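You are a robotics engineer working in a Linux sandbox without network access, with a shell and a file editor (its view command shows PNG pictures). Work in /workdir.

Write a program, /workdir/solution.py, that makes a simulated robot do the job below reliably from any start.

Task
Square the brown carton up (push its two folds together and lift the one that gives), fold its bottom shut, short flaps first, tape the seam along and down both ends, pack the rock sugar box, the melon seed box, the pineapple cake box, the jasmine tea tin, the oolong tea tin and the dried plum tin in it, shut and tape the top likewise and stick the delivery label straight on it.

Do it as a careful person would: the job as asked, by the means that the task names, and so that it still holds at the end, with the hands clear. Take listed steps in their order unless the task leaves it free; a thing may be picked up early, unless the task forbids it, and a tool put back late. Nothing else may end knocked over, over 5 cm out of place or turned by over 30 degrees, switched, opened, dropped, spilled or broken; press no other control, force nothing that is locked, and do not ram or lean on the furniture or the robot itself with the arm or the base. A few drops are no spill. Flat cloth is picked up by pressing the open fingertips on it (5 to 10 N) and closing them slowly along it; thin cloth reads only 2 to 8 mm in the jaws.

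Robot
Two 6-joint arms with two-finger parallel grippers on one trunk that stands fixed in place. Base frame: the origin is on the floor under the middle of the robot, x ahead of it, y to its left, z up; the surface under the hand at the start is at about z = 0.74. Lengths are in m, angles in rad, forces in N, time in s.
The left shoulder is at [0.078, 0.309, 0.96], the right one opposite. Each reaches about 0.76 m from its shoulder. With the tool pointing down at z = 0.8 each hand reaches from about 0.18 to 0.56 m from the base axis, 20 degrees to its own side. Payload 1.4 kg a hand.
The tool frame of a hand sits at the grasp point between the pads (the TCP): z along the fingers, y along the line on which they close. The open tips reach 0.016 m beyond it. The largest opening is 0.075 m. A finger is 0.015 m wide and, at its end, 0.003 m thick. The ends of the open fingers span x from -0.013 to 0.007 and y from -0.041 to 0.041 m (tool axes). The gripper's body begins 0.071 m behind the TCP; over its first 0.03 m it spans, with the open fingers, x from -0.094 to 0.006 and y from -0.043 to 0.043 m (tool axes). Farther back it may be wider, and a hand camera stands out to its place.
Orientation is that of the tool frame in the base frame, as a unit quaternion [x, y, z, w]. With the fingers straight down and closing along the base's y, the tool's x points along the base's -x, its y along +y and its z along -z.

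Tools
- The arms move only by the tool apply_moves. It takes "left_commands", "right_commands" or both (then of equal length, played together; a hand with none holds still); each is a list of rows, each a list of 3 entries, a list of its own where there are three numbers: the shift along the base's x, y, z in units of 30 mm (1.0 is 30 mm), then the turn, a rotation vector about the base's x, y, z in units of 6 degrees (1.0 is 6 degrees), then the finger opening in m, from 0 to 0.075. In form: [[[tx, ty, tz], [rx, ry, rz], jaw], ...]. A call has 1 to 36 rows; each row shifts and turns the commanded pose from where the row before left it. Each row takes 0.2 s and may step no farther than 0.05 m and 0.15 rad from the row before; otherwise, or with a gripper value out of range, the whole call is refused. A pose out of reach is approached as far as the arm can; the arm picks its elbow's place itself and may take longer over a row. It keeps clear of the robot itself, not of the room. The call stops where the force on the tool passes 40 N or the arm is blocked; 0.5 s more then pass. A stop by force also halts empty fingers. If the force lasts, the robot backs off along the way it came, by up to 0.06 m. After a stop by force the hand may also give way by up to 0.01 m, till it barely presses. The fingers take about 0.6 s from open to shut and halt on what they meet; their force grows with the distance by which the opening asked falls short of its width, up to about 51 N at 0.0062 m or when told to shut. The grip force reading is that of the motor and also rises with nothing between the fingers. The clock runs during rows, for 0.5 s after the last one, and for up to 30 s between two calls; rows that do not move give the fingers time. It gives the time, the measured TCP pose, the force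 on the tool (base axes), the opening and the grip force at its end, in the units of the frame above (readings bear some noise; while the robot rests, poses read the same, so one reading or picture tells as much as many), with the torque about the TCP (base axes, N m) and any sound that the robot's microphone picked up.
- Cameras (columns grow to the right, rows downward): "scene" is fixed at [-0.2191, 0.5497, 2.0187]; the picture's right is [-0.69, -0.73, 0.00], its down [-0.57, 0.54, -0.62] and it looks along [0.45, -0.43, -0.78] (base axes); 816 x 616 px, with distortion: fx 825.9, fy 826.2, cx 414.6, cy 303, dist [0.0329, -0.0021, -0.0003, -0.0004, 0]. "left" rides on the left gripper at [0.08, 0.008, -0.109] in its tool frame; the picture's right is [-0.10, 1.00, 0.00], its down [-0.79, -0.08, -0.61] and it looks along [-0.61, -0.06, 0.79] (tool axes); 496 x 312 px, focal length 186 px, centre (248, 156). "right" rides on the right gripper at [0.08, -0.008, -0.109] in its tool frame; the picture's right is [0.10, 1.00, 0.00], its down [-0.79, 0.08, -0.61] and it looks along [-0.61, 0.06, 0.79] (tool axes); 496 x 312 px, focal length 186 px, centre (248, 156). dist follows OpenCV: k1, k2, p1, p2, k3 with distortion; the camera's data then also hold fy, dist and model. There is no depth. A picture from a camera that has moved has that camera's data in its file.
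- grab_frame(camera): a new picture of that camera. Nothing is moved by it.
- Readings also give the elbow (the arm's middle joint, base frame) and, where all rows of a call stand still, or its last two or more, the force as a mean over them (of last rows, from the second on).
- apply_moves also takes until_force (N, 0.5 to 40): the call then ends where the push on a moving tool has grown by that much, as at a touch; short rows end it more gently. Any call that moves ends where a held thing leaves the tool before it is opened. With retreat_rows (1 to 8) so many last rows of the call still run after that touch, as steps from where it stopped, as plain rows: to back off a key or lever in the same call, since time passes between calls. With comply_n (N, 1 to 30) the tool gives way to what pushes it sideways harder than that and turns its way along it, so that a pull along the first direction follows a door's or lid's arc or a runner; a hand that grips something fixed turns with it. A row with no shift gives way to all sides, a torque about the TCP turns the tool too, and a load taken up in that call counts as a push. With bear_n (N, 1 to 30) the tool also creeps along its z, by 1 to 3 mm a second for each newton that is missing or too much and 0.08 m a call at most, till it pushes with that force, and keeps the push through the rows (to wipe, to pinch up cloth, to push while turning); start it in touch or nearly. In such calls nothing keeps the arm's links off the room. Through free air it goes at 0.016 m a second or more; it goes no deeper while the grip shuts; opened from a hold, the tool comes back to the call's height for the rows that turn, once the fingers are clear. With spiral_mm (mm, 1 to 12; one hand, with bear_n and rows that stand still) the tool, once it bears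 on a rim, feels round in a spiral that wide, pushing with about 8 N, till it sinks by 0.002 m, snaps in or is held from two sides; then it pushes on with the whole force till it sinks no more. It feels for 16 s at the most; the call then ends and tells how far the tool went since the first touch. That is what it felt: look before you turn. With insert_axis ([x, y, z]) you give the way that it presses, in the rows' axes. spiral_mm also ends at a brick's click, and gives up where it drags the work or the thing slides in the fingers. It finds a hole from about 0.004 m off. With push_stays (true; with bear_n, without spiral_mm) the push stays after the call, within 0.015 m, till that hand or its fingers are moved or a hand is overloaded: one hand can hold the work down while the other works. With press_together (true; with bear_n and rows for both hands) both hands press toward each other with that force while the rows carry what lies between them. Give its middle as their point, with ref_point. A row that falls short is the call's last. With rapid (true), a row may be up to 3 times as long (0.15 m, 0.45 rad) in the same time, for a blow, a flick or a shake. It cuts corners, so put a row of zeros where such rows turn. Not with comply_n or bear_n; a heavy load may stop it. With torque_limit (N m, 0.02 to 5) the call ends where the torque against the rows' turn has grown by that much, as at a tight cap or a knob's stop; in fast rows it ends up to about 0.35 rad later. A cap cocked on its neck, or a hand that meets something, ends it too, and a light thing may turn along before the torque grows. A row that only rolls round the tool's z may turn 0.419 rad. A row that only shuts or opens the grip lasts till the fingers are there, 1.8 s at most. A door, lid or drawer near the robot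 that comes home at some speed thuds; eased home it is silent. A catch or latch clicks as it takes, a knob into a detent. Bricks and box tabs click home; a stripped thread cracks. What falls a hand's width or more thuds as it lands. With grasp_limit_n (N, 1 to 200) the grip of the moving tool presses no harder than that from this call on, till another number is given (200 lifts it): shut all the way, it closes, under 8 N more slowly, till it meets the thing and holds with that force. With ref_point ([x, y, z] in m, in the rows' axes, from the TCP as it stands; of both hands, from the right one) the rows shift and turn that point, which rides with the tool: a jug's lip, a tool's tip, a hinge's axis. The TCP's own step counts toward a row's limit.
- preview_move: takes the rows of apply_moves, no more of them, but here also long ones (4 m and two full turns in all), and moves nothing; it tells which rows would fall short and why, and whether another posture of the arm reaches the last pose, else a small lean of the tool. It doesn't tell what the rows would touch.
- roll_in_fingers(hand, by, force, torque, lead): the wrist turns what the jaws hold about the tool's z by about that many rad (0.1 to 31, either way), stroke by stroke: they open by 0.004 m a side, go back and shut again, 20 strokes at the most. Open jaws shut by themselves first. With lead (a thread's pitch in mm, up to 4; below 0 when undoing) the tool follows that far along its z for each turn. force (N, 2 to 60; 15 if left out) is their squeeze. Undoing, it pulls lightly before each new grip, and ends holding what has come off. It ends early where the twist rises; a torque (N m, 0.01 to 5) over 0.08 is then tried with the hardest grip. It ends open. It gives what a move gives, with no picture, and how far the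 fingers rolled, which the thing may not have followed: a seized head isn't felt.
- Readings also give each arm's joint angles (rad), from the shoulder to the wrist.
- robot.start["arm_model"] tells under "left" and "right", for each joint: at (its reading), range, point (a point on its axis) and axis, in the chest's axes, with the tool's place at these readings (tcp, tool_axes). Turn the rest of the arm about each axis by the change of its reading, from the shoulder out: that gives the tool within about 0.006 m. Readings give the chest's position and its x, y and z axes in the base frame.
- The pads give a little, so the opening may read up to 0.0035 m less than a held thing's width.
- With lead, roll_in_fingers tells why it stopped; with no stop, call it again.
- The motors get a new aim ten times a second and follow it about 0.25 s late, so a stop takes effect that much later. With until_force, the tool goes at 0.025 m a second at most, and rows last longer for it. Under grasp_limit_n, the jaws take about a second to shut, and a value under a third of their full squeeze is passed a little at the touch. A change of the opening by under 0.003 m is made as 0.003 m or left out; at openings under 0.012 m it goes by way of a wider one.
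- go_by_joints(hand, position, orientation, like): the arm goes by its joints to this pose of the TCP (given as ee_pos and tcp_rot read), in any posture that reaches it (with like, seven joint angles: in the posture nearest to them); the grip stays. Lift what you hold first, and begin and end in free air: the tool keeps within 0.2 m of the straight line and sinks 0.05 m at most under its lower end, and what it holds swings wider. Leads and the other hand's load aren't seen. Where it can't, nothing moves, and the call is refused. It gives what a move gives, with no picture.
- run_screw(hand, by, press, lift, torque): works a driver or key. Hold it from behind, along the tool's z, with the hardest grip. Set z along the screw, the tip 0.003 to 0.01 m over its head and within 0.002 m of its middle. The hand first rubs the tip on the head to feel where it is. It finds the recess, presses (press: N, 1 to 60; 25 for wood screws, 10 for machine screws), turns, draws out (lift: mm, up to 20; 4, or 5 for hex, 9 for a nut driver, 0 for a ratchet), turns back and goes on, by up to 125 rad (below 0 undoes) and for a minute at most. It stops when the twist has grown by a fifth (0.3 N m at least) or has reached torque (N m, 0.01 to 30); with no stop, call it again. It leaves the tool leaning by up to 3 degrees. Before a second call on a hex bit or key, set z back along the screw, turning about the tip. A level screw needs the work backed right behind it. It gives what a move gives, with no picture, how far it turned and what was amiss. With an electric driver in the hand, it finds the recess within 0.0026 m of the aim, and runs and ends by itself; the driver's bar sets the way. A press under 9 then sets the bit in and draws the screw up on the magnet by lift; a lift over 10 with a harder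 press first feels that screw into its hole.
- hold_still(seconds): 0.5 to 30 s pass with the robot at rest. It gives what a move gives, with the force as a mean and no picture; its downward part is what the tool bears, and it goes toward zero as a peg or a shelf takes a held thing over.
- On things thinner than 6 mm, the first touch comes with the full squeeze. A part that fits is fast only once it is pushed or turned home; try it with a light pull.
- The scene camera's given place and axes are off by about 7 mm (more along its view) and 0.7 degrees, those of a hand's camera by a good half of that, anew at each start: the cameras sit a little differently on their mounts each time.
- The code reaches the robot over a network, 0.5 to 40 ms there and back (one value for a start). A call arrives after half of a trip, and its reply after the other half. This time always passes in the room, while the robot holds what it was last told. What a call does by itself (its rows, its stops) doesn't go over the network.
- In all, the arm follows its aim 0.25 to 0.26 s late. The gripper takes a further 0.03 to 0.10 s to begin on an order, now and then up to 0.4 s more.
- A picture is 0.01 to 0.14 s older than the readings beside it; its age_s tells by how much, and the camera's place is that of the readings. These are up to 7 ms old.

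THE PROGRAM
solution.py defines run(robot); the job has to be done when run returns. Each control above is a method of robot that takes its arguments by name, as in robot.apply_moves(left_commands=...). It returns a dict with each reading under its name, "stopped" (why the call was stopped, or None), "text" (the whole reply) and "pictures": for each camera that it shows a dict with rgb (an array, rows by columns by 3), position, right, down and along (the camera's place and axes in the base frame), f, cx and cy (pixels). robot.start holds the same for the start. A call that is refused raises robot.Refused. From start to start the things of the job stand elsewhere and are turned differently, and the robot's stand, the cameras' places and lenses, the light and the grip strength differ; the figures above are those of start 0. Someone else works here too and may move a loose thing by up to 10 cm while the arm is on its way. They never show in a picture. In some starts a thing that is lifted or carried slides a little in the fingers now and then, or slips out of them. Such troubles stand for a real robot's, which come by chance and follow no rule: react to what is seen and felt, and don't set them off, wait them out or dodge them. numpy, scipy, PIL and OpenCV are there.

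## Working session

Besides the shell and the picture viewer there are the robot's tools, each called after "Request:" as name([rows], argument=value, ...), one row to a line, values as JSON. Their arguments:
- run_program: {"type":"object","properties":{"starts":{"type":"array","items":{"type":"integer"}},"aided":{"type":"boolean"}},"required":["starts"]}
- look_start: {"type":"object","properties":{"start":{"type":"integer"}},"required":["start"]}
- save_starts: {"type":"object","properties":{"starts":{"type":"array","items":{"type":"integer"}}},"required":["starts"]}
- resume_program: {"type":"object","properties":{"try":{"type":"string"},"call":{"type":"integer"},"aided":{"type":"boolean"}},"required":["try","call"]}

Start 0 reads:
clock: 0.0
left_ee_pos: [0.2788, 0.4382, 0.9539]
left_tcp_rot: [-0.001, 1.0, 0.004, -0.004]
left_ft_force: [0.0, 0.5, 0.2]
left_ft_torque: [0.0, -0.02, 0.01]
left_width: 0.075
left_gripper_force: 0.1
left_joint angles: [-0.478, 0.101, 0.0, 1.824, 1.218, 1.581, -0.476]
left_elbow: [0.1012, 0.3211, 1.223]
right_ee_pos: [0.3378, -0.2061, 0.9553]
right_tcp_rot: [0.0, 1.0, -0.001, 0.003]
right_ft_force: [-0.1, 0.2, 0.3]
right_ft_torque: [-0.01, -0.01, -0.01]
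right_width: 0.075
right_gripper_force: 0.0
right_joint angles: [0.284, 0.239, 0.0, 1.653, 1.244, 1.574, 0.284]
right_elbow: [0.1391, -0.2769, 1.2161]
chest position: [-0.0001, 0.0, 0.9598]
chest axes: [[1.0, 0.0, 0.0], [0.0, 1.0, 0.0], [0.0, 0.0, 1.0]]
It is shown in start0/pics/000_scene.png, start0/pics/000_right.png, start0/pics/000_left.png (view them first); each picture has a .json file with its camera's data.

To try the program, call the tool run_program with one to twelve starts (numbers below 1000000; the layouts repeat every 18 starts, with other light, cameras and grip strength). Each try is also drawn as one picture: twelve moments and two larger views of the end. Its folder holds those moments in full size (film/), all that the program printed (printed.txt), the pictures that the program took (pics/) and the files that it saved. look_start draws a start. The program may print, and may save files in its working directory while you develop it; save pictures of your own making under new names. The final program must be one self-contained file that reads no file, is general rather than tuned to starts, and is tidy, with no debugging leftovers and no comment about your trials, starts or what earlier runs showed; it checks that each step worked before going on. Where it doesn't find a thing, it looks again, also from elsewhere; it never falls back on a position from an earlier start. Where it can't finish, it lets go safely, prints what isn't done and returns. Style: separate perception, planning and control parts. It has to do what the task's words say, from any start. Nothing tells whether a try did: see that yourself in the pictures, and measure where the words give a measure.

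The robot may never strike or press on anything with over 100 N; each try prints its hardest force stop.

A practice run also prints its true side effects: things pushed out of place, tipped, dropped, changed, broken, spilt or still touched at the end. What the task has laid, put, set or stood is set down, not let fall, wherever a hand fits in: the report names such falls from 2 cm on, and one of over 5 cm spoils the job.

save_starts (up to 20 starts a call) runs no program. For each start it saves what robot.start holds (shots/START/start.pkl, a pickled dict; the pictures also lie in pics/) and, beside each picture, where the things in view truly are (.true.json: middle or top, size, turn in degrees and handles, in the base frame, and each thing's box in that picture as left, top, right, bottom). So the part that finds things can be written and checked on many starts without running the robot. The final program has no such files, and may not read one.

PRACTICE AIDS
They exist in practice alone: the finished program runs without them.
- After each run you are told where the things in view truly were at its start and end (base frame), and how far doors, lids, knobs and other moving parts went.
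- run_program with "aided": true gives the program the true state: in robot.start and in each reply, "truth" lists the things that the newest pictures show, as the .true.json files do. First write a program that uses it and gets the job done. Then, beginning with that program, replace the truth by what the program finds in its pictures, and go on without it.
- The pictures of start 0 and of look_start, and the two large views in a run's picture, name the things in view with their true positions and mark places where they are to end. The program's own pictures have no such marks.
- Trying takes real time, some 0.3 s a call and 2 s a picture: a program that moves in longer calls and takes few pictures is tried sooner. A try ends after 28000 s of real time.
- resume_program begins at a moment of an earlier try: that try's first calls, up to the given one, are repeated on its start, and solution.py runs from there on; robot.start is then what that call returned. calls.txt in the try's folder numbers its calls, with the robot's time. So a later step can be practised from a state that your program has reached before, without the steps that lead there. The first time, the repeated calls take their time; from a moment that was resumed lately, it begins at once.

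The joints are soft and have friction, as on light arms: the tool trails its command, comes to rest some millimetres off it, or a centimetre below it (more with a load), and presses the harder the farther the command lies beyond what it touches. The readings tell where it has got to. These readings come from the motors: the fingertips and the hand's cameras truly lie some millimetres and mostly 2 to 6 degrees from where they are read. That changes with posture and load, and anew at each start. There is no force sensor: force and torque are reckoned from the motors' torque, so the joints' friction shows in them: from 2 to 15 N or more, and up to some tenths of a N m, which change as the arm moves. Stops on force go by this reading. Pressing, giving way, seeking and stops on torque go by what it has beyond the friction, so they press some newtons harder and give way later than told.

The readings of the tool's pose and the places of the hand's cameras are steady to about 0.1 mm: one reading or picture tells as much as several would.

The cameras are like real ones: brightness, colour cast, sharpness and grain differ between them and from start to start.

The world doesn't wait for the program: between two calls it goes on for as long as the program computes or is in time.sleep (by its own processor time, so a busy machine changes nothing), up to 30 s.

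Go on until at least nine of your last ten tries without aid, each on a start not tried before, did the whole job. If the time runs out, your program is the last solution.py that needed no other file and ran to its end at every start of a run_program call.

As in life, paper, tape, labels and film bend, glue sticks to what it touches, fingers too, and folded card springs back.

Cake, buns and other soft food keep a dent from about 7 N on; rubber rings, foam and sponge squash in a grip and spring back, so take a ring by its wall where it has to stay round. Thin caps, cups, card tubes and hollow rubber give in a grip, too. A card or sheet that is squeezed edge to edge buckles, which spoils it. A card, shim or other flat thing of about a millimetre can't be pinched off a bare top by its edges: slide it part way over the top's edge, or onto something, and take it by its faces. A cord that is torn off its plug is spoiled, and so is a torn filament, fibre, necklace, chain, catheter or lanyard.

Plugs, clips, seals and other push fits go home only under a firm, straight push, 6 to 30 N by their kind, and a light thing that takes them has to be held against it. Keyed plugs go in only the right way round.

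```bash
cd /workdir; ls -laR . | head -50; cat start0/pics/*.json; nproc; free -g; python3 -V
```

```text
.:
total 16
drwxr-xr-x  4 agent agent 4096 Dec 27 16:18 .
drwxr-xr-x 22 root  root  4096 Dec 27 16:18 ..
drwxr-xr-x  2 agent agent 4096 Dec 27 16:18 pics
drwxr-xr-x  3 agent agent 4096 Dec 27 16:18 start0

./pics:
total 8
drwxr-xr-x 2 agent agent 4096 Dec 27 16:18 .
drwxr-xr-x 4 agent agent 4096 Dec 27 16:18 ..

./start0:
total 12
drwxr-xr-x 3 agent agent 4096 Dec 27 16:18 .
drwxr-xr-x 4 agent agent 4096 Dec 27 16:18 ..
drwxr-xr-x 2 agent agent 4096 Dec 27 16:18 pics

./start0/pics:
total 1188
drwxr-xr-x 2 agent agent   4096 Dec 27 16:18 .
drwxr-xr-x 3 agent agent   4096 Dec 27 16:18 ..
-rw-r--r-- 1 agent agent    197 Jan  1  1970 000_left.json
-rw-r--r-- 1 agent agent 221112 Jan  1  1970 000_left.png
-rw-r--r-- 1 agent agent    197 Jan  1  1970 000_right.json
-rw-r--r-- 1 agent agent 238263 Jan  1  1970 000_right.png
-rw-r--r-- 1 agent agent    279 Jan  1  1970 000_scene.json
-rw-r--r-- 1 agent agent 730316 Jan  1  1970 000_scene.png
{"position": [0.1987, 0.4443, 1.0637], "right": [0.0958, 0.9953, 0.0096], "down": [0.7904, -0.082, 0.6071], "along": [0.605, -0.0506, -0.7946], "f": 186.4, "cx": 248.0, "cy": 156.0, "age_s": 0.022}{"position": [0.2571, -0.2145, 1.0643], "right": [-0.0972, 0.9952, -0.0025], "down": [0.7832, 0.078, 0.617], "along": [0.6143, 0.0579, -0.787], "f": 186.4, "cx": 248.0, "cy": 156.0, "age_s": 0.019}{"position": [-0.2191, 0.5497, 2.0187], "right": [-0.6868, -0.7268, 0.0], "down": [-0.5689, 0.5376, -0.6224], "along": [0.4524, -0.4275, -0.7827], "f": 825.9, "cx": 414.6, "cy": 303.0, "fy": 826.2, "dist": [0.0329, -0.0021, -0.0003, -0.0004, 0], "model": "radial", "age_s": 0.02}2
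               total        used        free      shared  buff/cache   available
Mem:               3           0           3           0           0           3
Swap:              0           0           0
Python 3.13.15
```

View /workdir/start0/pics/000_scene.png

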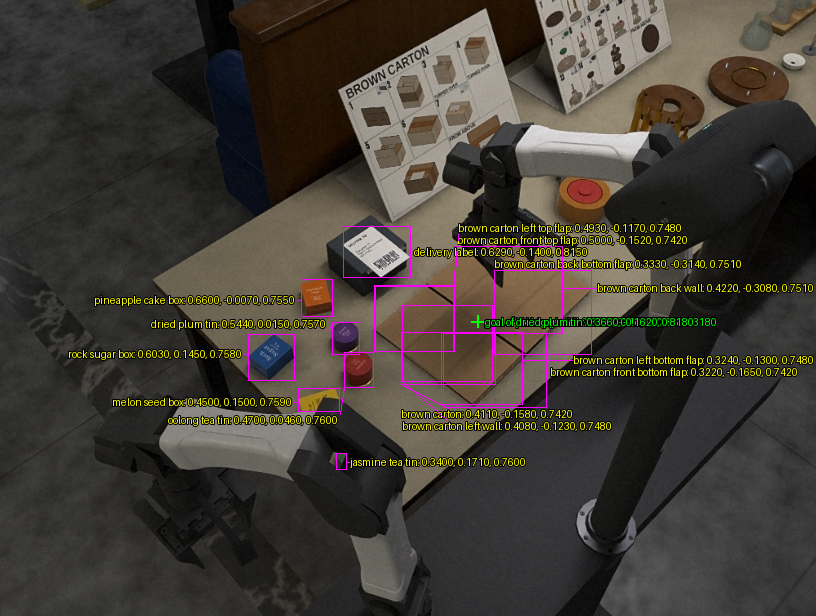

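View /workdir/start0/pics/000_right.png

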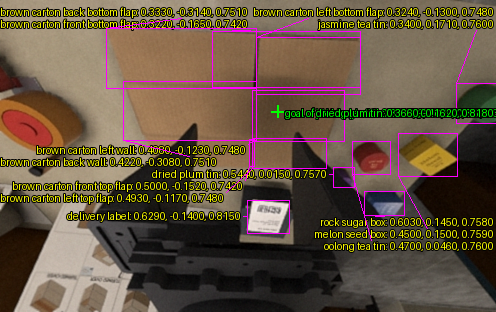

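View /workdir/start0/pics/000_left.png

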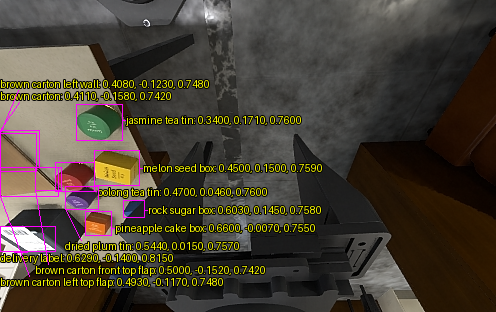

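Request:
save_starts(starts=[0,1,2,3,4,5,6,7,8,9,10,11,12,13,14,15,16,17])

```text
shots/0: start.pkl, pics/000_scene.true.json, pics/000_right.true.json, pics/000_left.true.json
shots/1: start.pkl, pics/000_scene.true.json, pics/000_right.true.json, pics/000_left.true.json
shots/2: start.pkl, pics/000_scene.true.json, pics/000_right.true.json, pics/000_left.true.json
shots/3: start.pkl, pics/000_scene.true.json, pics/000_right.true.json, pics/000_left.true.json
shots/4: start.pkl, pics/000_scene.true.json, pics/000_right.true.json, pics/000_left.true.json
shots/5: start.pkl, pics/000_scene.true.json, pics/000_right.true.json, pics/000_left.true.json
shots/6: start.pkl, pics/000_scene.true.json, pics/000_right.true.json, pics/000_left.true.json
shots/7: start.pkl, pics/000_scene.true.json, pics/000_right.true.json, pics/000_left.true.json
shots/8: start.pkl, pics/000_scene.true.json, pics/000_right.true.json, pics/000_left.true.json
shots/9: start.pkl, pics/000_scene.true.json, pics/000_right.true.json, pics/000_left.true.json
shots/10: start.pkl, pics/000_scene.true.json, pics/000_right.true.json, pics/000_left.true.json
shots/11: start.pkl, pics/000_scene.true.json, pics/000_right.true.json, pics/000_left.true.json
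shots/12: start.pkl, pics/000_scene.true.json, pics/000_right.true.json, pics/000_left.true.json
shots/13: start.pkl, pics/000_scene.true.json, pics/000_right.true.json, pics/000_left.true.json
shots/14: start.pkl, pics/000_scene.true.json, pics/000_right.true.json, pics/000_left.true.json
shots/15: start.pkl, pics/000_scene.true.json, pics/000_right.true.json, pics/000_left.true.json
shots/16: start.pkl, pics/000_scene.true.json, pics/000_right.true.json, pics/000_left.true.json
shots/17: start.pkl, pics/000_scene.true.json, pics/000_right.true.json, pics/000_left.true.json
```

```bash
cd /workdir; ls -la shots/0 shots/0/pics; cat shots/0/pics/000_scene.true.json; python3 -c "
import pickle,pprint
d=pickle.load(open('shots/0/start.pkl','rb'))
for k,v in d.items():
    if k=='pictures':
        for c,p in v.items(): print(c,{a:(b if a!='rgb' else b.shape) for a,b in p.items()})
    else: print(k); pprint.pprint(v)
"; pip list 2>/dev/null
```

```text
shots/0:
total 2400
drwxr-xr-x  3 agent agent    4096 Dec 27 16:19 .
drwxr-xr-x 20 agent agent    4096 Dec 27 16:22 ..
drwxr-xr-x  2 agent agent    4096 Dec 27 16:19 pics
-rw-r--r--  1 agent agent 2441253 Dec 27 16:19 start.pkl

shots/0/pics:
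total 1188
drwxr-xr-x 2 agent agent   4096 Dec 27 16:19 .
drwxr-xr-x 3 agent agent   4096 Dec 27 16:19 ..
-rw-r--r-- 1 agent agent    197 Jan  1  1970 000_left.json
-rw-r--r-- 1 agent agent 210252 Jan  1  1970 000_left.png
-rw-r--r-- 1 agent agent   3098 Jan  1  1970 000_left.true.json
-rw-r--r-- 1 agent agent    197 Jan  1  1970 000_right.json
-rw-r--r-- 1 agent agent 226087 Jan  1  1970 000_right.png
-rw-r--r-- 1 agent agent   3168 Jan  1  1970 000_right.true.json
-rw-r--r-- 1 agent agent    279 Jan  1  1970 000_scene.json
-rw-r--r-- 1 agent agent 740783 Jan  1  1970 000_scene.png
-rw-r--r-- 1 agent agent   3235 Jan  1  1970 000_scene.true.json
{"time_s": 0.0, "things": [{"name": "brown carton", "centre": [0.411, -0.158, 0.742], "size": [0.22, 0.101, 0.004], "yaw": -86.0, "tilt": 0, "foot_top_z": [0.74, 0.743], "box": [401, 332, 495, 384]}, {"name": "rock sugar box", "centre": [0.603, 0.145, 0.758], "size": [0.048, 0.066, 0.036], "yaw": 8.0, "tilt": 0, "foot_top_z": [0.74, 0.776], "box": [248, 334, 294, 380]}, {"name": "brown carton inside", "top": [0.366, -0.162, 0.818], "size": [0.208, 0.138], "yaw": -86.0}, {"name": "melon seed box", "centre": [0.45, 0.15, 0.759], "size": [0.05, 0.068, 0.038], "yaw": 157.0, "tilt": 0, "foot_top_z": [0.74, 0.778], "box": [298, 388, 339, 411]}, {"name": "pineapple cake box", "centre": [0.66, -0.007, 0.755], "size": [0.05, 0.062, 0.03], "yaw": -118.0, "tilt": 0, "foot_top_z": [0.74, 0.77], "box": [301, 279, 332, 316]}, {"name": "jasmine tea tin", "centre": [0.34, 0.171, 0.76], "size": [0.052, 0.052, 0.04], "yaw": -101.0, "tilt": 0, "foot_top_z": [0.74, 0.78], "box": [336, 453, 346, 469]}, {"name": "oolong tea tin", "centre": [0.47, 0.046, 0.76], "size": [0.052, 0.052, 0.04], "yaw": 104.0, "tilt": 0, "foot_top_z": [0.74, 0.78], "box": [344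, 352, 373, 387]}, {"name": "dried plum tin", "centre": [0.544, 0.015, 0.757], "size": [0.05, 0.05, 0.034], "yaw": -81.0, "tilt": 0, "foot_top_z": [0.74, 0.774], "box": [332, 322, 359, 354]}, {"name": "delivery label", "centre": [0.629, -0.14, 0.815], "size": [0.076, 0.114, 0.0], "yaw": -90.0, "tilt": 0, "foot_top_z": [0.814, 0.816], "box": [343, 226, 410, 277]}, {"name": "brown carton front bottom flap", "centre": [0.322, -0.165, 0.742], "handles": [[0.29, -0.132, 0.742]], "moves": "turns", "axis": [-0.07, 1.0, 0.0], "pivot": [0.36, -0.162, 0.742], "now": 0.0, "shut_open": [90.0, 0.0], "box": [443, 333, 546, 407]}, {"name": "brown carton left bottom flap", "centre": [0.324, -0.13, 0.748], "handles": [[0.296, -0.156, 0.749]], "moves": "turns", "axis": [0.07, -1.0, 0.03], "pivot": [0.362, -0.127, 0.748], "now": 0.0, "shut_open": [90.0, 0.0], "box": [441, 332, 522, 404]}, {"name": "brown carton back bottom flap", "centre": [0.333, -0.314, 0.751], "handles": [[0.306, -0.352, 0.751]], "moves": "turns", "axis": [0.07, -1.0, 0.0], "pivot": [0.371, -0.312, 0.751], "now": 0.0, "shut_open": [90.0, 0.0], "box": [494, 270, 591, 354]}, {"name": "brown carton left wall", "centre": [0.408, -0.123, 0.748], "moves": "turns", "axis": [-1.0, -0.07, 0.0], "pivot": [0.414, -0.198, 0.749], "now": 2.0, "shut_open": [90.0, 0.0], "box": [402, 305, 492, 381]}, {"name": "brown carton back wall", "centre": [0.422, -0.308, 0.751], "moves": "turns", "axis": [-1.0, -0.07, 0.0], "pivot": [0.43, -0.418, 0.749], "now": 178.0, "shut_open": [90.0, 0.0], "box": [453, 246, 562, 333]}, {"name": "brown carton front top flap", "centre": [0.5, -0.152, 0.742], "handles": [[0.529, -0.15, 0.742]], "moves": "turns", "axis": [0.07, -1.0, 0.0], "pivot": [0.461, -0.155, 0.742], "now": 0.0, "shut_open": [90.0, 0.0], "box":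 [374, 285, 453, 351]}, {"name": "brown carton left top flap", "centre": [0.493, -0.117, 0.748], "handles": [[0.523, -0.115, 0.748]], "moves": "turns", "axis": [-0.07, 1.0, -0.03], "pivot": [0.455, -0.12, 0.748], "now": 0.0, "shut_open": [90.0, 0.0], "box": [375, 286, 454, 351]}]}stopped
None
text
('clock: 0.0\n'
 'left_ee_pos: [0.2788, 0.4382, 0.9539]\n'
 'left_tcp_rot: [-0.001, 1.0, 0.004, -0.004]\n'
 'left_ft_force: [0.0, 0.5, 0.2]\n'
 'left_ft_torque: [0.0, -0.02, 0.01]\n'
 'left_width: 0.075\n'
 'left_gripper_force: 0.1\n'
 'left_joint angles: [-0.478, 0.101, 0.0, 1.824, 1.218, 1.581, -0.476]\n'
 'left_elbow: [0.1012, 0.3211, 1.223]\n'
 'right_ee_pos: [0.3378, -0.2061, 0.9553]\n'
 'right_tcp_rot: [0.0, 1.0, -0.001, 0.003]\n'
 'right_ft_force: [-0.1, 0.2, 0.3]\n'
 'right_ft_torque: [-0.01, -0.01, -0.01]\n'
 'right_width: 0.075\n'
 'right_gripper_force: 0.0\n'
 'right_joint angles: [0.284, 0.239, 0.0, 1.653, 1.244, 1.574, 0.284]\n'
 'right_elbow: [0.1391, -0.2769, 1.2161]\n'
 'chest position: [-0.0001, 0.0, 0.9598]\n'
 'chest axes: [[1.0, 0.0, 0.0], [0.0, 1.0, 0.0], [0.0, 0.0, 1.0]]')
clock
0.0
left_ee_pos
[0.2788, 0.4382, 0.9539]
left_tcp_rot
[-0.001, 1.0, 0.004, -0.004]
left_ft_force
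[0.0, 0.5, 0.2]
left_ft_torque
[0.0, -0.02, 0.01]
left_width
0.075
left_gripper_force
0.1
left_joint angles
[-0.478, 0.101, 0.0, 1.824, 1.218, 1.581, -0.476]
left_elbow
[0.1012, 0.3211, 1.223]
right_ee_pos
[0.3378, -0.2061, 0.9553]
right_tcp_rot
[0.0, 1.0, -0.001, 0.003]
right_ft_force
[-0.1, 0.2, 0.3]
right_ft_torque
[-0.01, -0.01, -0.01]
right_width
0.075
right_gripper_force
0.0
right_joint angles
[0.284, 0.239, 0.0, 1.653, 1.244, 1.574, 0.284]
right_elbow
[0.1391, -0.2769, 1.2161]
chest position
[-0.0001, 0.0, 0.9598]
chest axes
[[1.0, 0.0, 0.0], [0.0, 1.0, 0.0], [0.0, 0.0, 1.0]]
scene {'position': array([-0.2191,  0.5497,  2.0187]), 'right': array([-0.6868, -0.7268,  0.    ]), 'down': array([-0.5689,  0.5376, -0.6224]), 'along': array([ 0.4524, -0.4275, -0.7827]), 'f': 825.9, 'cx': 414.6, 'cy': 303.0, 'fy': 826.2, 'dist': array([ 0.0329, -0.0021, -0.0003, -0.0004,  0.    ]), 'model': 'radial', 'age_s': 0.02, 'rgb': (616, 816, 3)}
right {'position': array([ 0.2571, -0.2145,  1.0643]), 'right': array([-0.0972,  0.9952, -0.0025]), 'down': array([0.7832, 0.078 , 0.617 ]), 'along': array([ 0.6143,  0.0579, -0.787 ]), 'f': 186.4, 'cx': 248.0, 'cy': 156.0, 'age_s': 0.019, 'rgb': (312, 496, 3)}
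left {'position': array([0.1987, 0.4443, 1.0637]), 'right': array([0.0958, 0.9953, 0.0096]), 'down': array([ 0.7904, -0.082 ,  0.6071]), 'along': array([ 0.605 , -0.0506, -0.7946]), 'f': 186.4, 'cx': 248.0, 'cy': 156.0, 'age_s': 0.022, 'rgb': (312, 496, 3)}
arm_model
{'left': {'at': [-0.47839, 0.10105, 0.0, 1.82369, 1.21824, 1.58214, -0.47595],
          'axis': [[0.0, 0.0, -1.0],
                   [-0.4603, 0.8878, 0.0],
                   [0.0, 0.0, 0.0],
                   [-0.4603, 0.8878, 0.0],
                   [-0.4603, 0.8878, 0.0],
                   [0.8878, 0.4603, -0.0013],
                   [0.0063, -0.0095, 0.9999]],
          'point': [[0.06, 0.3, -0.0409],
                    [0.0778, 0.3092, 0.0],
                    [0.0778, 0.3092, 0.0],
                    [0.1014, 0.3214, 0.2627],
                    [0.3239, 0.4368, 0.2341],
                    [0.3589, 0.4549, 0.16],
                    [0.3236, 0.4371, 0.1248]],
          'range': [[-2.58309, 3.01942],
                    [-1.53589, 2.05949],
                    [0.0, 0.0],
                    [0.03491, 3.05433],
                    [-1.53589, 1.53589],
                    [0.03491, 3.10669],
                    [-2.05949, 2.05949]],
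          'slides': [False, False, False, False, False, False, False],
          'tcp': [0.2787, 0.4382, -0.006],
          'tool_axes': [[-1.0, -0.0023, 0.0063],
                        [-0.0023, 1.0, 0.0095],
                        [-0.0063, 0.0095, -0.9999]]},
 'right': {'at': [0.28519, 0.23963, 0.0, 1.65283, 1.24494, 1.57464, 0.28519],
           'axis': [[0.0, 0.0, 1.0],
                    [-0.2814, 0.9596, 0.0],
                    [0.0, 0.0, 0.0],
                    [-0.2814, 0.9596, 0.0],
                    [-0.2814, 0.9596, 0.0],
                    [-0.9596, -0.2814, -0.0043],
                    [0.0051, -0.0024, -1.0]],
           'point': [[0.06, -0.3, -0.0409],
                     [0.0792, -0.2943, 0.0],
                     [0.0792, -0.2943, 0.0],
                     [0.1393, -0.2767, 0.2565],
                     [0.3806, -0.206, 0.2359],
                     [0.4188, -0.1948, 0.1621],
                     [0.3811, -0.206, 0.1266]],
           'range': [[-2.58309, 3.01942],
                     [-1.53589, 2.05949],
                     [0.0, 0.0],
                     [0.03491, 3.05433],
                     [-1.53589, 1.53589],
                     [0.03491, 3.10669],
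                     [-2.05949, 2.05949]],
           'slides': [False, False, False, False, False, False, False],
           'tcp': [0.3377, -0.2063, -0.0046],
           'tool_axes': [[-1.0, 0.0, -0.0051],
                         [0.0, 1.0, -0.0024],
                         [0.0051, -0.0024, -1.0]]}}
```

View /workdir/shots/0/pics/000_scene.png

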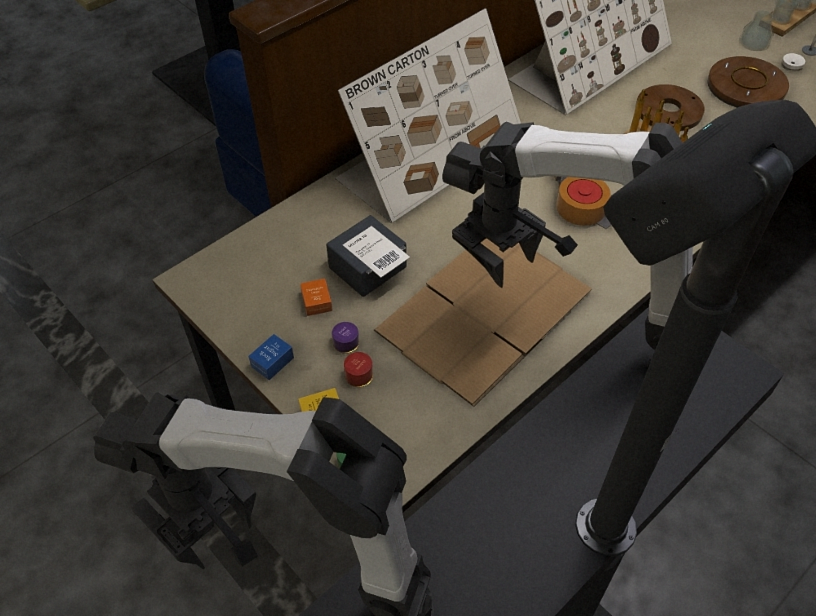

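```bash
cd /workdir; mkdir -p v; python3 -c "
from PIL import Image
for k in range(3):
    M=Image.new('RGB',(816*3,616*2))
    for i in range(6):
        M.paste(Image.open(f'shots/{k*6+i}/pics/000_scene.png'),((i%3)*816,(i//3)*616))
    M.save(f'v/m{k}.png')
"
python3 - <<E
import json
for s in range(18):
    seen={}
    for c in ['scene','right','left']:
        for t in json.load(open(f'/workdir/shots/{s}/pics/000_{c}.true.json'))['things']:
            seen.setdefault(t['name'],t)
    print(s)
    for n,t in seen.items():
        if 'flap' in n or 'wall' in n: continue
        print('   ',n,t.get('centre',t.get('top')),t.get('size'),t.get('yaw'))
E
```

```text
0
    brown carton [0.411, -0.158, 0.742] [0.22, 0.101, 0.004] -86.0
    rock sugar box [0.603, 0.145, 0.758] [0.048, 0.066, 0.036] 8.0
    brown carton inside [0.366, -0.162, 0.818] [0.208, 0.138] -86.0
    melon seed box [0.45, 0.15, 0.759] [0.05, 0.068, 0.038] 157.0
    pineapple cake box [0.66, -0.007, 0.755] [0.05, 0.062, 0.03] -118.0
    jasmine tea tin [0.34, 0.171, 0.76] [0.052, 0.052, 0.04] -101.0
    oolong tea tin [0.47, 0.046, 0.76] [0.052, 0.052, 0.04] 104.0
    dried plum tin [0.544, 0.015, 0.757] [0.05, 0.05, 0.034] -81.0
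    delivery label [0.629, -0.14, 0.815] [0.076, 0.114, 0.0] -90.0
1
    rock sugar box [0.599, 0.136, 0.758] [0.048, 0.066, 0.036] -101.0
    brown carton inside [0.371, -0.141, 0.818] [0.208, 0.138] -114.0
    melon seed box [0.479, 0.181, 0.759] [0.05, 0.068, 0.038] 26.0
    pineapple cake box [0.694, 0.06, 0.755] [0.05, 0.062, 0.03] 163.0
    jasmine tea tin [0.327, 0.125, 0.76] [0.052, 0.052, 0.04] 53.0
    oolong tea tin [0.43, 0.081, 0.76] [0.052, 0.052, 0.04] -174.0
    dried plum tin [0.57, 0.036, 0.757] [0.05, 0.05, 0.034] 80.0
    delivery label [0.633, -0.088, 0.815] [0.076, 0.114, 0.0] -98.0
2
    rock sugar box [0.398, 0.015, 0.758] [0.048, 0.066, 0.036] 84.0
    brown carton inside [0.372, -0.271, 0.818] [0.208, 0.138] -70.0
    melon seed box [0.569, -0.056, 0.759] [0.05, 0.068, 0.038] -124.0
    pineapple cake box [0.7, -0.083, 0.755] [0.05, 0.062, 0.03] -158.0
    jasmine tea tin [0.486, 0.099, 0.76] [0.052, 0.052, 0.04] -179.0
    oolong tea tin [0.661, 0.047, 0.76] [0.052, 0.052, 0.04] 134.0
    dried plum tin [0.457, -0.059, 0.757] [0.05, 0.05, 0.034] 82.0
    delivery label [0.649, -0.212, 0.815] [0.076, 0.114, 0.0] -95.0
3
    brown carton [0.397, -0.243, 0.742] [0.22, 0.101, 0.004] -83.0
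    rock sugar box [0.328, 0.072, 0.758] [0.048, 0.066, 0.036] -166.0
    brown carton inside [0.353, -0.249, 0.818] [0.208, 0.138] -83.0
    melon seed box [0.606, 0.113, 0.759] [0.05, 0.068, 0.038] 10.0
    pineapple cake box [0.278, 0.156, 0.755] [0.05, 0.062, 0.03] 96.0
    jasmine tea tin [0.472, 0.11, 0.76] [0.052, 0.052, 0.04] -86.0
    oolong tea tin [0.4, -0.057, 0.76] [0.052, 0.052, 0.04] 161.0
    dried plum tin [0.507, 0.021, 0.757] [0.05, 0.05, 0.034] -114.0
    delivery label [0.669, -0.084, 0.815] [0.076, 0.114, 0.0] -70.0
4
    brown carton [0.473, -0.29, 0.742] [0.22, 0.101, 0.004] -68.0
    rock sugar box [0.53, -0.104, 0.758] [0.048, 0.066, 0.036] 82.0
    brown carton inside [0.432, -0.307, 0.818] [0.208, 0.138] -68.0
    melon seed box [0.686, -0.004, 0.759] [0.05, 0.068, 0.038] -68.0
    pineapple cake box [0.425, 0.086, 0.755] [0.05, 0.062, 0.03] -134.0
    jasmine tea tin [0.319, 0.011, 0.76] [0.052, 0.052, 0.04] -159.0
    oolong tea tin [0.546, -0.012, 0.76] [0.052, 0.052, 0.04] 4.0
    dried plum tin [0.396, -0.085, 0.757] [0.05, 0.05, 0.034] -101.0
    delivery label [0.657, -0.183, 0.815] [0.076, 0.114, 0.0] -69.0
5
    brown carton [0.442, -0.226, 0.742] [0.22, 0.101, 0.004] -98.0
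    rock sugar box [0.34, 0.131, 0.758] [0.048, 0.066, 0.036] 131.0
    brown carton inside [0.398, -0.22, 0.818] [0.208, 0.138] -98.0
    melon seed box [0.671, 0.105, 0.759] [0.05, 0.068, 0.038] 12.0
    pineapple cake box [0.577, -0.005, 0.755] [0.05, 0.062, 0.03] -168.0
    jasmine tea tin [0.458, 0.103, 0.76] [0.052, 0.052, 0.04] -96.0
    oolong tea tin [0.459, -0.027, 0.76] [0.052, 0.052, 0.04] 47.0
    dried plum tin [0.367, 0.01, 0.757] [0.05, 0.05, 0.034] -178.0
    delivery label [0.679, -0.152, 0.815] [0.076, 0.114, 0.0] -82.0
6
    brown carton [0.45, -0.204, 0.742] [0.22, 0.101, 0.004] -71.0
    rock sugar box [0.365, 0.137, 0.758] [0.048, 0.066, 0.036] -10.0
    brown carton inside [0.408, -0.219, 0.818] [0.208, 0.138] -71.0
    melon seed box [0.485, 0.147, 0.759] [0.05, 0.068, 0.038] 136.0
    pineapple cake box [0.649, 0.107, 0.755] [0.05, 0.062, 0.03] -103.0
    jasmine tea tin [0.415, 0.01, 0.76] [0.052, 0.052, 0.04] 158.0
    oolong tea tin [0.76, 0.069, 0.76] [0.052, 0.052, 0.04] -36.0
    dried plum tin [0.538, -0.003, 0.757] [0.05, 0.05, 0.034] 33.0
    delivery label [0.656, -0.058, 0.815] [0.076, 0.114, 0.0] -97.0
7
    brown carton [0.395, -0.25, 0.742] [0.22, 0.101, 0.004] -53.0
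    rock sugar box [0.37, -0.022, 0.758] [0.048, 0.066, 0.036] -61.0
    brown carton inside [0.359, -0.277, 0.818] [0.208, 0.138] -53.0
    melon seed box [0.412, 0.075, 0.759] [0.05, 0.068, 0.038] 80.0
    pineapple cake box [0.662, 0.065, 0.755] [0.05, 0.062, 0.03] -30.0
    jasmine tea tin [0.476, -0.026, 0.76] [0.052, 0.052, 0.04] -159.0
    oolong tea tin [0.632, -0.031, 0.76] [0.052, 0.052, 0.04] 165.0
    dried plum tin [0.524, 0.093, 0.757] [0.05, 0.05, 0.034] -80.0
    delivery label [0.644, -0.188, 0.815] [0.076, 0.114, 0.0] -77.0
8
    brown carton [0.462, -0.264, 0.742] [0.22, 0.101, 0.004] -76.0
    rock sugar box [0.32, 0.11, 0.758] [0.048, 0.066, 0.036] 168.0
    brown carton inside [0.419, -0.275, 0.818] [0.208, 0.138] -76.0
    melon seed box [0.404, 0.1, 0.759] [0.05, 0.068, 0.038] 29.0
    pineapple cake box [0.562, -0.067, 0.755] [0.05, 0.062, 0.03] -32.0
    jasmine tea tin [0.327, -0.097, 0.76] [0.052, 0.052, 0.04] -25.0
    oolong tea tin [0.43, -0.012, 0.76] [0.052, 0.052, 0.04] 105.0
    dried plum tin [0.616, 0.062, 0.757] [0.05, 0.05, 0.034] 104.0
    delivery label [0.667, -0.195, 0.815] [0.076, 0.114, 0.0] -121.0
9
    brown carton [0.438, -0.205, 0.742] [0.22, 0.101, 0.004] -92.0
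    rock sugar box [0.369, 0.158, 0.758] [0.048, 0.066, 0.036] 89.0
    brown carton inside [0.394, -0.203, 0.818] [0.208, 0.138] -92.0
    melon seed box [0.369, -0.014, 0.759] [0.05, 0.068, 0.038] 85.0
    pineapple cake box [0.613, 0.055, 0.755] [0.05, 0.062, 0.03] 53.0
    jasmine tea tin [0.488, 0.055, 0.76] [0.052, 0.052, 0.04] -156.0
    oolong tea tin [0.712, -0.004, 0.76] [0.052, 0.052, 0.04] -34.0
    dried plum tin [0.511, -0.03, 0.757] [0.05, 0.05, 0.034] -9.0
    delivery label [0.653, -0.222, 0.815] [0.076, 0.114, 0.0] -92.0
10
    brown carton [0.299, -0.045, 0.742] [0.22, 0.101, 0.004] -90.0
    rock sugar box [0.21, 0.305, 0.758] [0.048, 0.066, 0.036] -28.0
    brown carton inside [0.254, -0.045, 0.818] [0.208, 0.138] -90.0
    melon seed box [0.551, 0.267, 0.759] [0.05, 0.068, 0.038] 110.0
    pineapple cake box [0.225, 0.179, 0.755] [0.05, 0.062, 0.03] -103.0
    jasmine tea tin [0.527, 0.153, 0.76] [0.052, 0.052, 0.04] -40.0
    oolong tea tin [0.426, 0.13, 0.76] [0.052, 0.052, 0.04] -121.0
    dried plum tin [0.421, 0.281, 0.757] [0.05, 0.05, 0.034] 50.0
    delivery label [0.529, 0.01, 0.815] [0.076, 0.114, 0.0] -90.0
11
    brown carton [0.386, -0.183, 0.742] [0.22, 0.101, 0.004] -104.0
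    rock sugar box [0.285, 0.217, 0.758] [0.048, 0.066, 0.036] 1.0
    brown carton inside [0.343, -0.172, 0.818] [0.208, 0.138] -104.0
    melon seed box [0.474, 0.027, 0.759] [0.05, 0.068, 0.038] 14.0
    pineapple cake box [0.512, 0.194, 0.755] [0.05, 0.062, 0.03] -158.0
    jasmine tea tin [0.353, 0.089, 0.76] [0.052, 0.052, 0.04] 28.0
    oolong tea tin [0.66, 0.014, 0.76] [0.052, 0.052, 0.04] -2.0
    dried plum tin [0.558, 0.087, 0.757] [0.05, 0.05, 0.034] -28.0
    delivery label [0.579, -0.09, 0.815] [0.076, 0.114, 0.0] -90.0
12
    brown carton [0.5, -0.048, 0.742] [0.22, 0.101, 0.004] -85.0
    rock sugar box [0.392, 0.276, 0.758] [0.048, 0.066, 0.036] 57.0
    brown carton inside [0.455, -0.052, 0.818] [0.208, 0.138] -85.0
    melon seed box [0.502, 0.233, 0.759] [0.05, 0.068, 0.038] 36.0
    pineapple cake box [0.499, 0.132, 0.755] [0.05, 0.062, 0.03] -41.0
    jasmine tea tin [0.632, 0.176, 0.76] [0.052, 0.052, 0.04] -52.0
    oolong tea tin [0.77, 0.181, 0.76] [0.052, 0.052, 0.04] 44.0
    dried plum tin [0.687, 0.261, 0.757] [0.05, 0.05, 0.034] -84.0
    delivery label [0.74, 0.023, 0.815] [0.076, 0.114, 0.0] -88.0
13
    brown carton [0.419, -0.168, 0.742] [0.22, 0.101, 0.004] -73.0
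    rock sugar box [0.283, 0.184, 0.758] [0.048, 0.066, 0.036] 61.0
    brown carton inside [0.376, -0.181, 0.818] [0.208, 0.138] -73.0
    melon seed box [0.382, 0.164, 0.759] [0.05, 0.068, 0.038] 44.0
    pineapple cake box [0.508, 0.206, 0.755] [0.05, 0.062, 0.03] -53.0
    jasmine tea tin [0.289, 0.022, 0.76] [0.052, 0.052, 0.04] -49.0
    oolong tea tin [0.515, 0.065, 0.76] [0.052, 0.052, 0.04] 126.0
    dried plum tin [0.636, 0.137, 0.757] [0.05, 0.05, 0.034] 70.0
    delivery label [0.672, -0.091, 0.815] [0.076, 0.114, 0.0] -119.0
14
    brown carton [0.352, -0.226, 0.742] [0.22, 0.101, 0.004] -92.0
    rock sugar box [0.257, 0.132, 0.758] [0.048, 0.066, 0.036] 43.0
    brown carton inside [0.308, -0.225, 0.818] [0.208, 0.138] -92.0
    melon seed box [0.364, 0.091, 0.759] [0.05, 0.068, 0.038] -55.0
    pineapple cake box [0.57, 0.122, 0.755] [0.05, 0.062, 0.03] -83.0
    jasmine tea tin [0.325, -0.048, 0.76] [0.052, 0.052, 0.04] 120.0
    oolong tea tin [0.435, 0.001, 0.76] [0.052, 0.052, 0.04] 0.0
    dried plum tin [0.481, 0.082, 0.757] [0.05, 0.05, 0.034] 122.0
    delivery label [0.587, -0.086, 0.815] [0.076, 0.114, 0.0] -90.0
15
    brown carton [0.382, -0.215, 0.742] [0.22, 0.101, 0.004] -75.0
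    rock sugar box [0.395, 0.12, 0.758] [0.048, 0.066, 0.036] -60.0
    brown carton inside [0.339, -0.226, 0.818] [0.208, 0.138] -75.0
    melon seed box [0.454, -0.004, 0.759] [0.05, 0.068, 0.038] 178.0
    pineapple cake box [0.618, 0.006, 0.755] [0.05, 0.062, 0.03] 69.0
    jasmine tea tin [0.359, 0.032, 0.76] [0.052, 0.052, 0.04] 62.0
    oolong tea tin [0.622, 0.103, 0.76] [0.052, 0.052, 0.04] 25.0
    dried plum tin [0.531, 0.14, 0.757] [0.05, 0.05, 0.034] 54.0
    delivery label [0.617, -0.142, 0.815] [0.076, 0.114, 0.0] -89.0
16
    rock sugar box [0.477, 0.015, 0.758] [0.048, 0.066, 0.036] 127.0
    brown carton inside [0.4, -0.241, 0.818] [0.208, 0.138] -83.0
    melon seed box [0.41, -0.072, 0.759] [0.05, 0.068, 0.038] -105.0
    pineapple cake box [0.575, 0.01, 0.755] [0.05, 0.062, 0.03] 156.0
    jasmine tea tin [0.295, -0.06, 0.76] [0.052, 0.052, 0.04] -51.0
    oolong tea tin [0.276, 0.056, 0.76] [0.052, 0.052, 0.04] -64.0
    dried plum tin [0.65, -0.098, 0.757] [0.05, 0.05, 0.034] -105.0
    delivery label [0.628, -0.212, 0.815] [0.076, 0.114, 0.0] -98.0
17
    brown carton [0.437, -0.151, 0.742] [0.22, 0.101, 0.004] -93.0
    rock sugar box [0.574, 0.239, 0.758] [0.048, 0.066, 0.036] 177.0
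    brown carton inside [0.392, -0.149, 0.818] [0.208, 0.138] -93.0
    melon seed box [0.525, 0.013, 0.759] [0.05, 0.068, 0.038] 143.0
    pineapple cake box [0.418, 0.005, 0.755] [0.05, 0.062, 0.03] 82.0
    jasmine tea tin [0.275, 0.031, 0.76] [0.052, 0.052, 0.04] 61.0
    oolong tea tin [0.649, 0.185, 0.76] [0.052, 0.052, 0.04] 34.0
    dried plum tin [0.502, 0.15, 0.757] [0.05, 0.05, 0.034] 132.0
    delivery label [0.629, -0.04, 0.815] [0.076, 0.114, 0.0] -90.0
```

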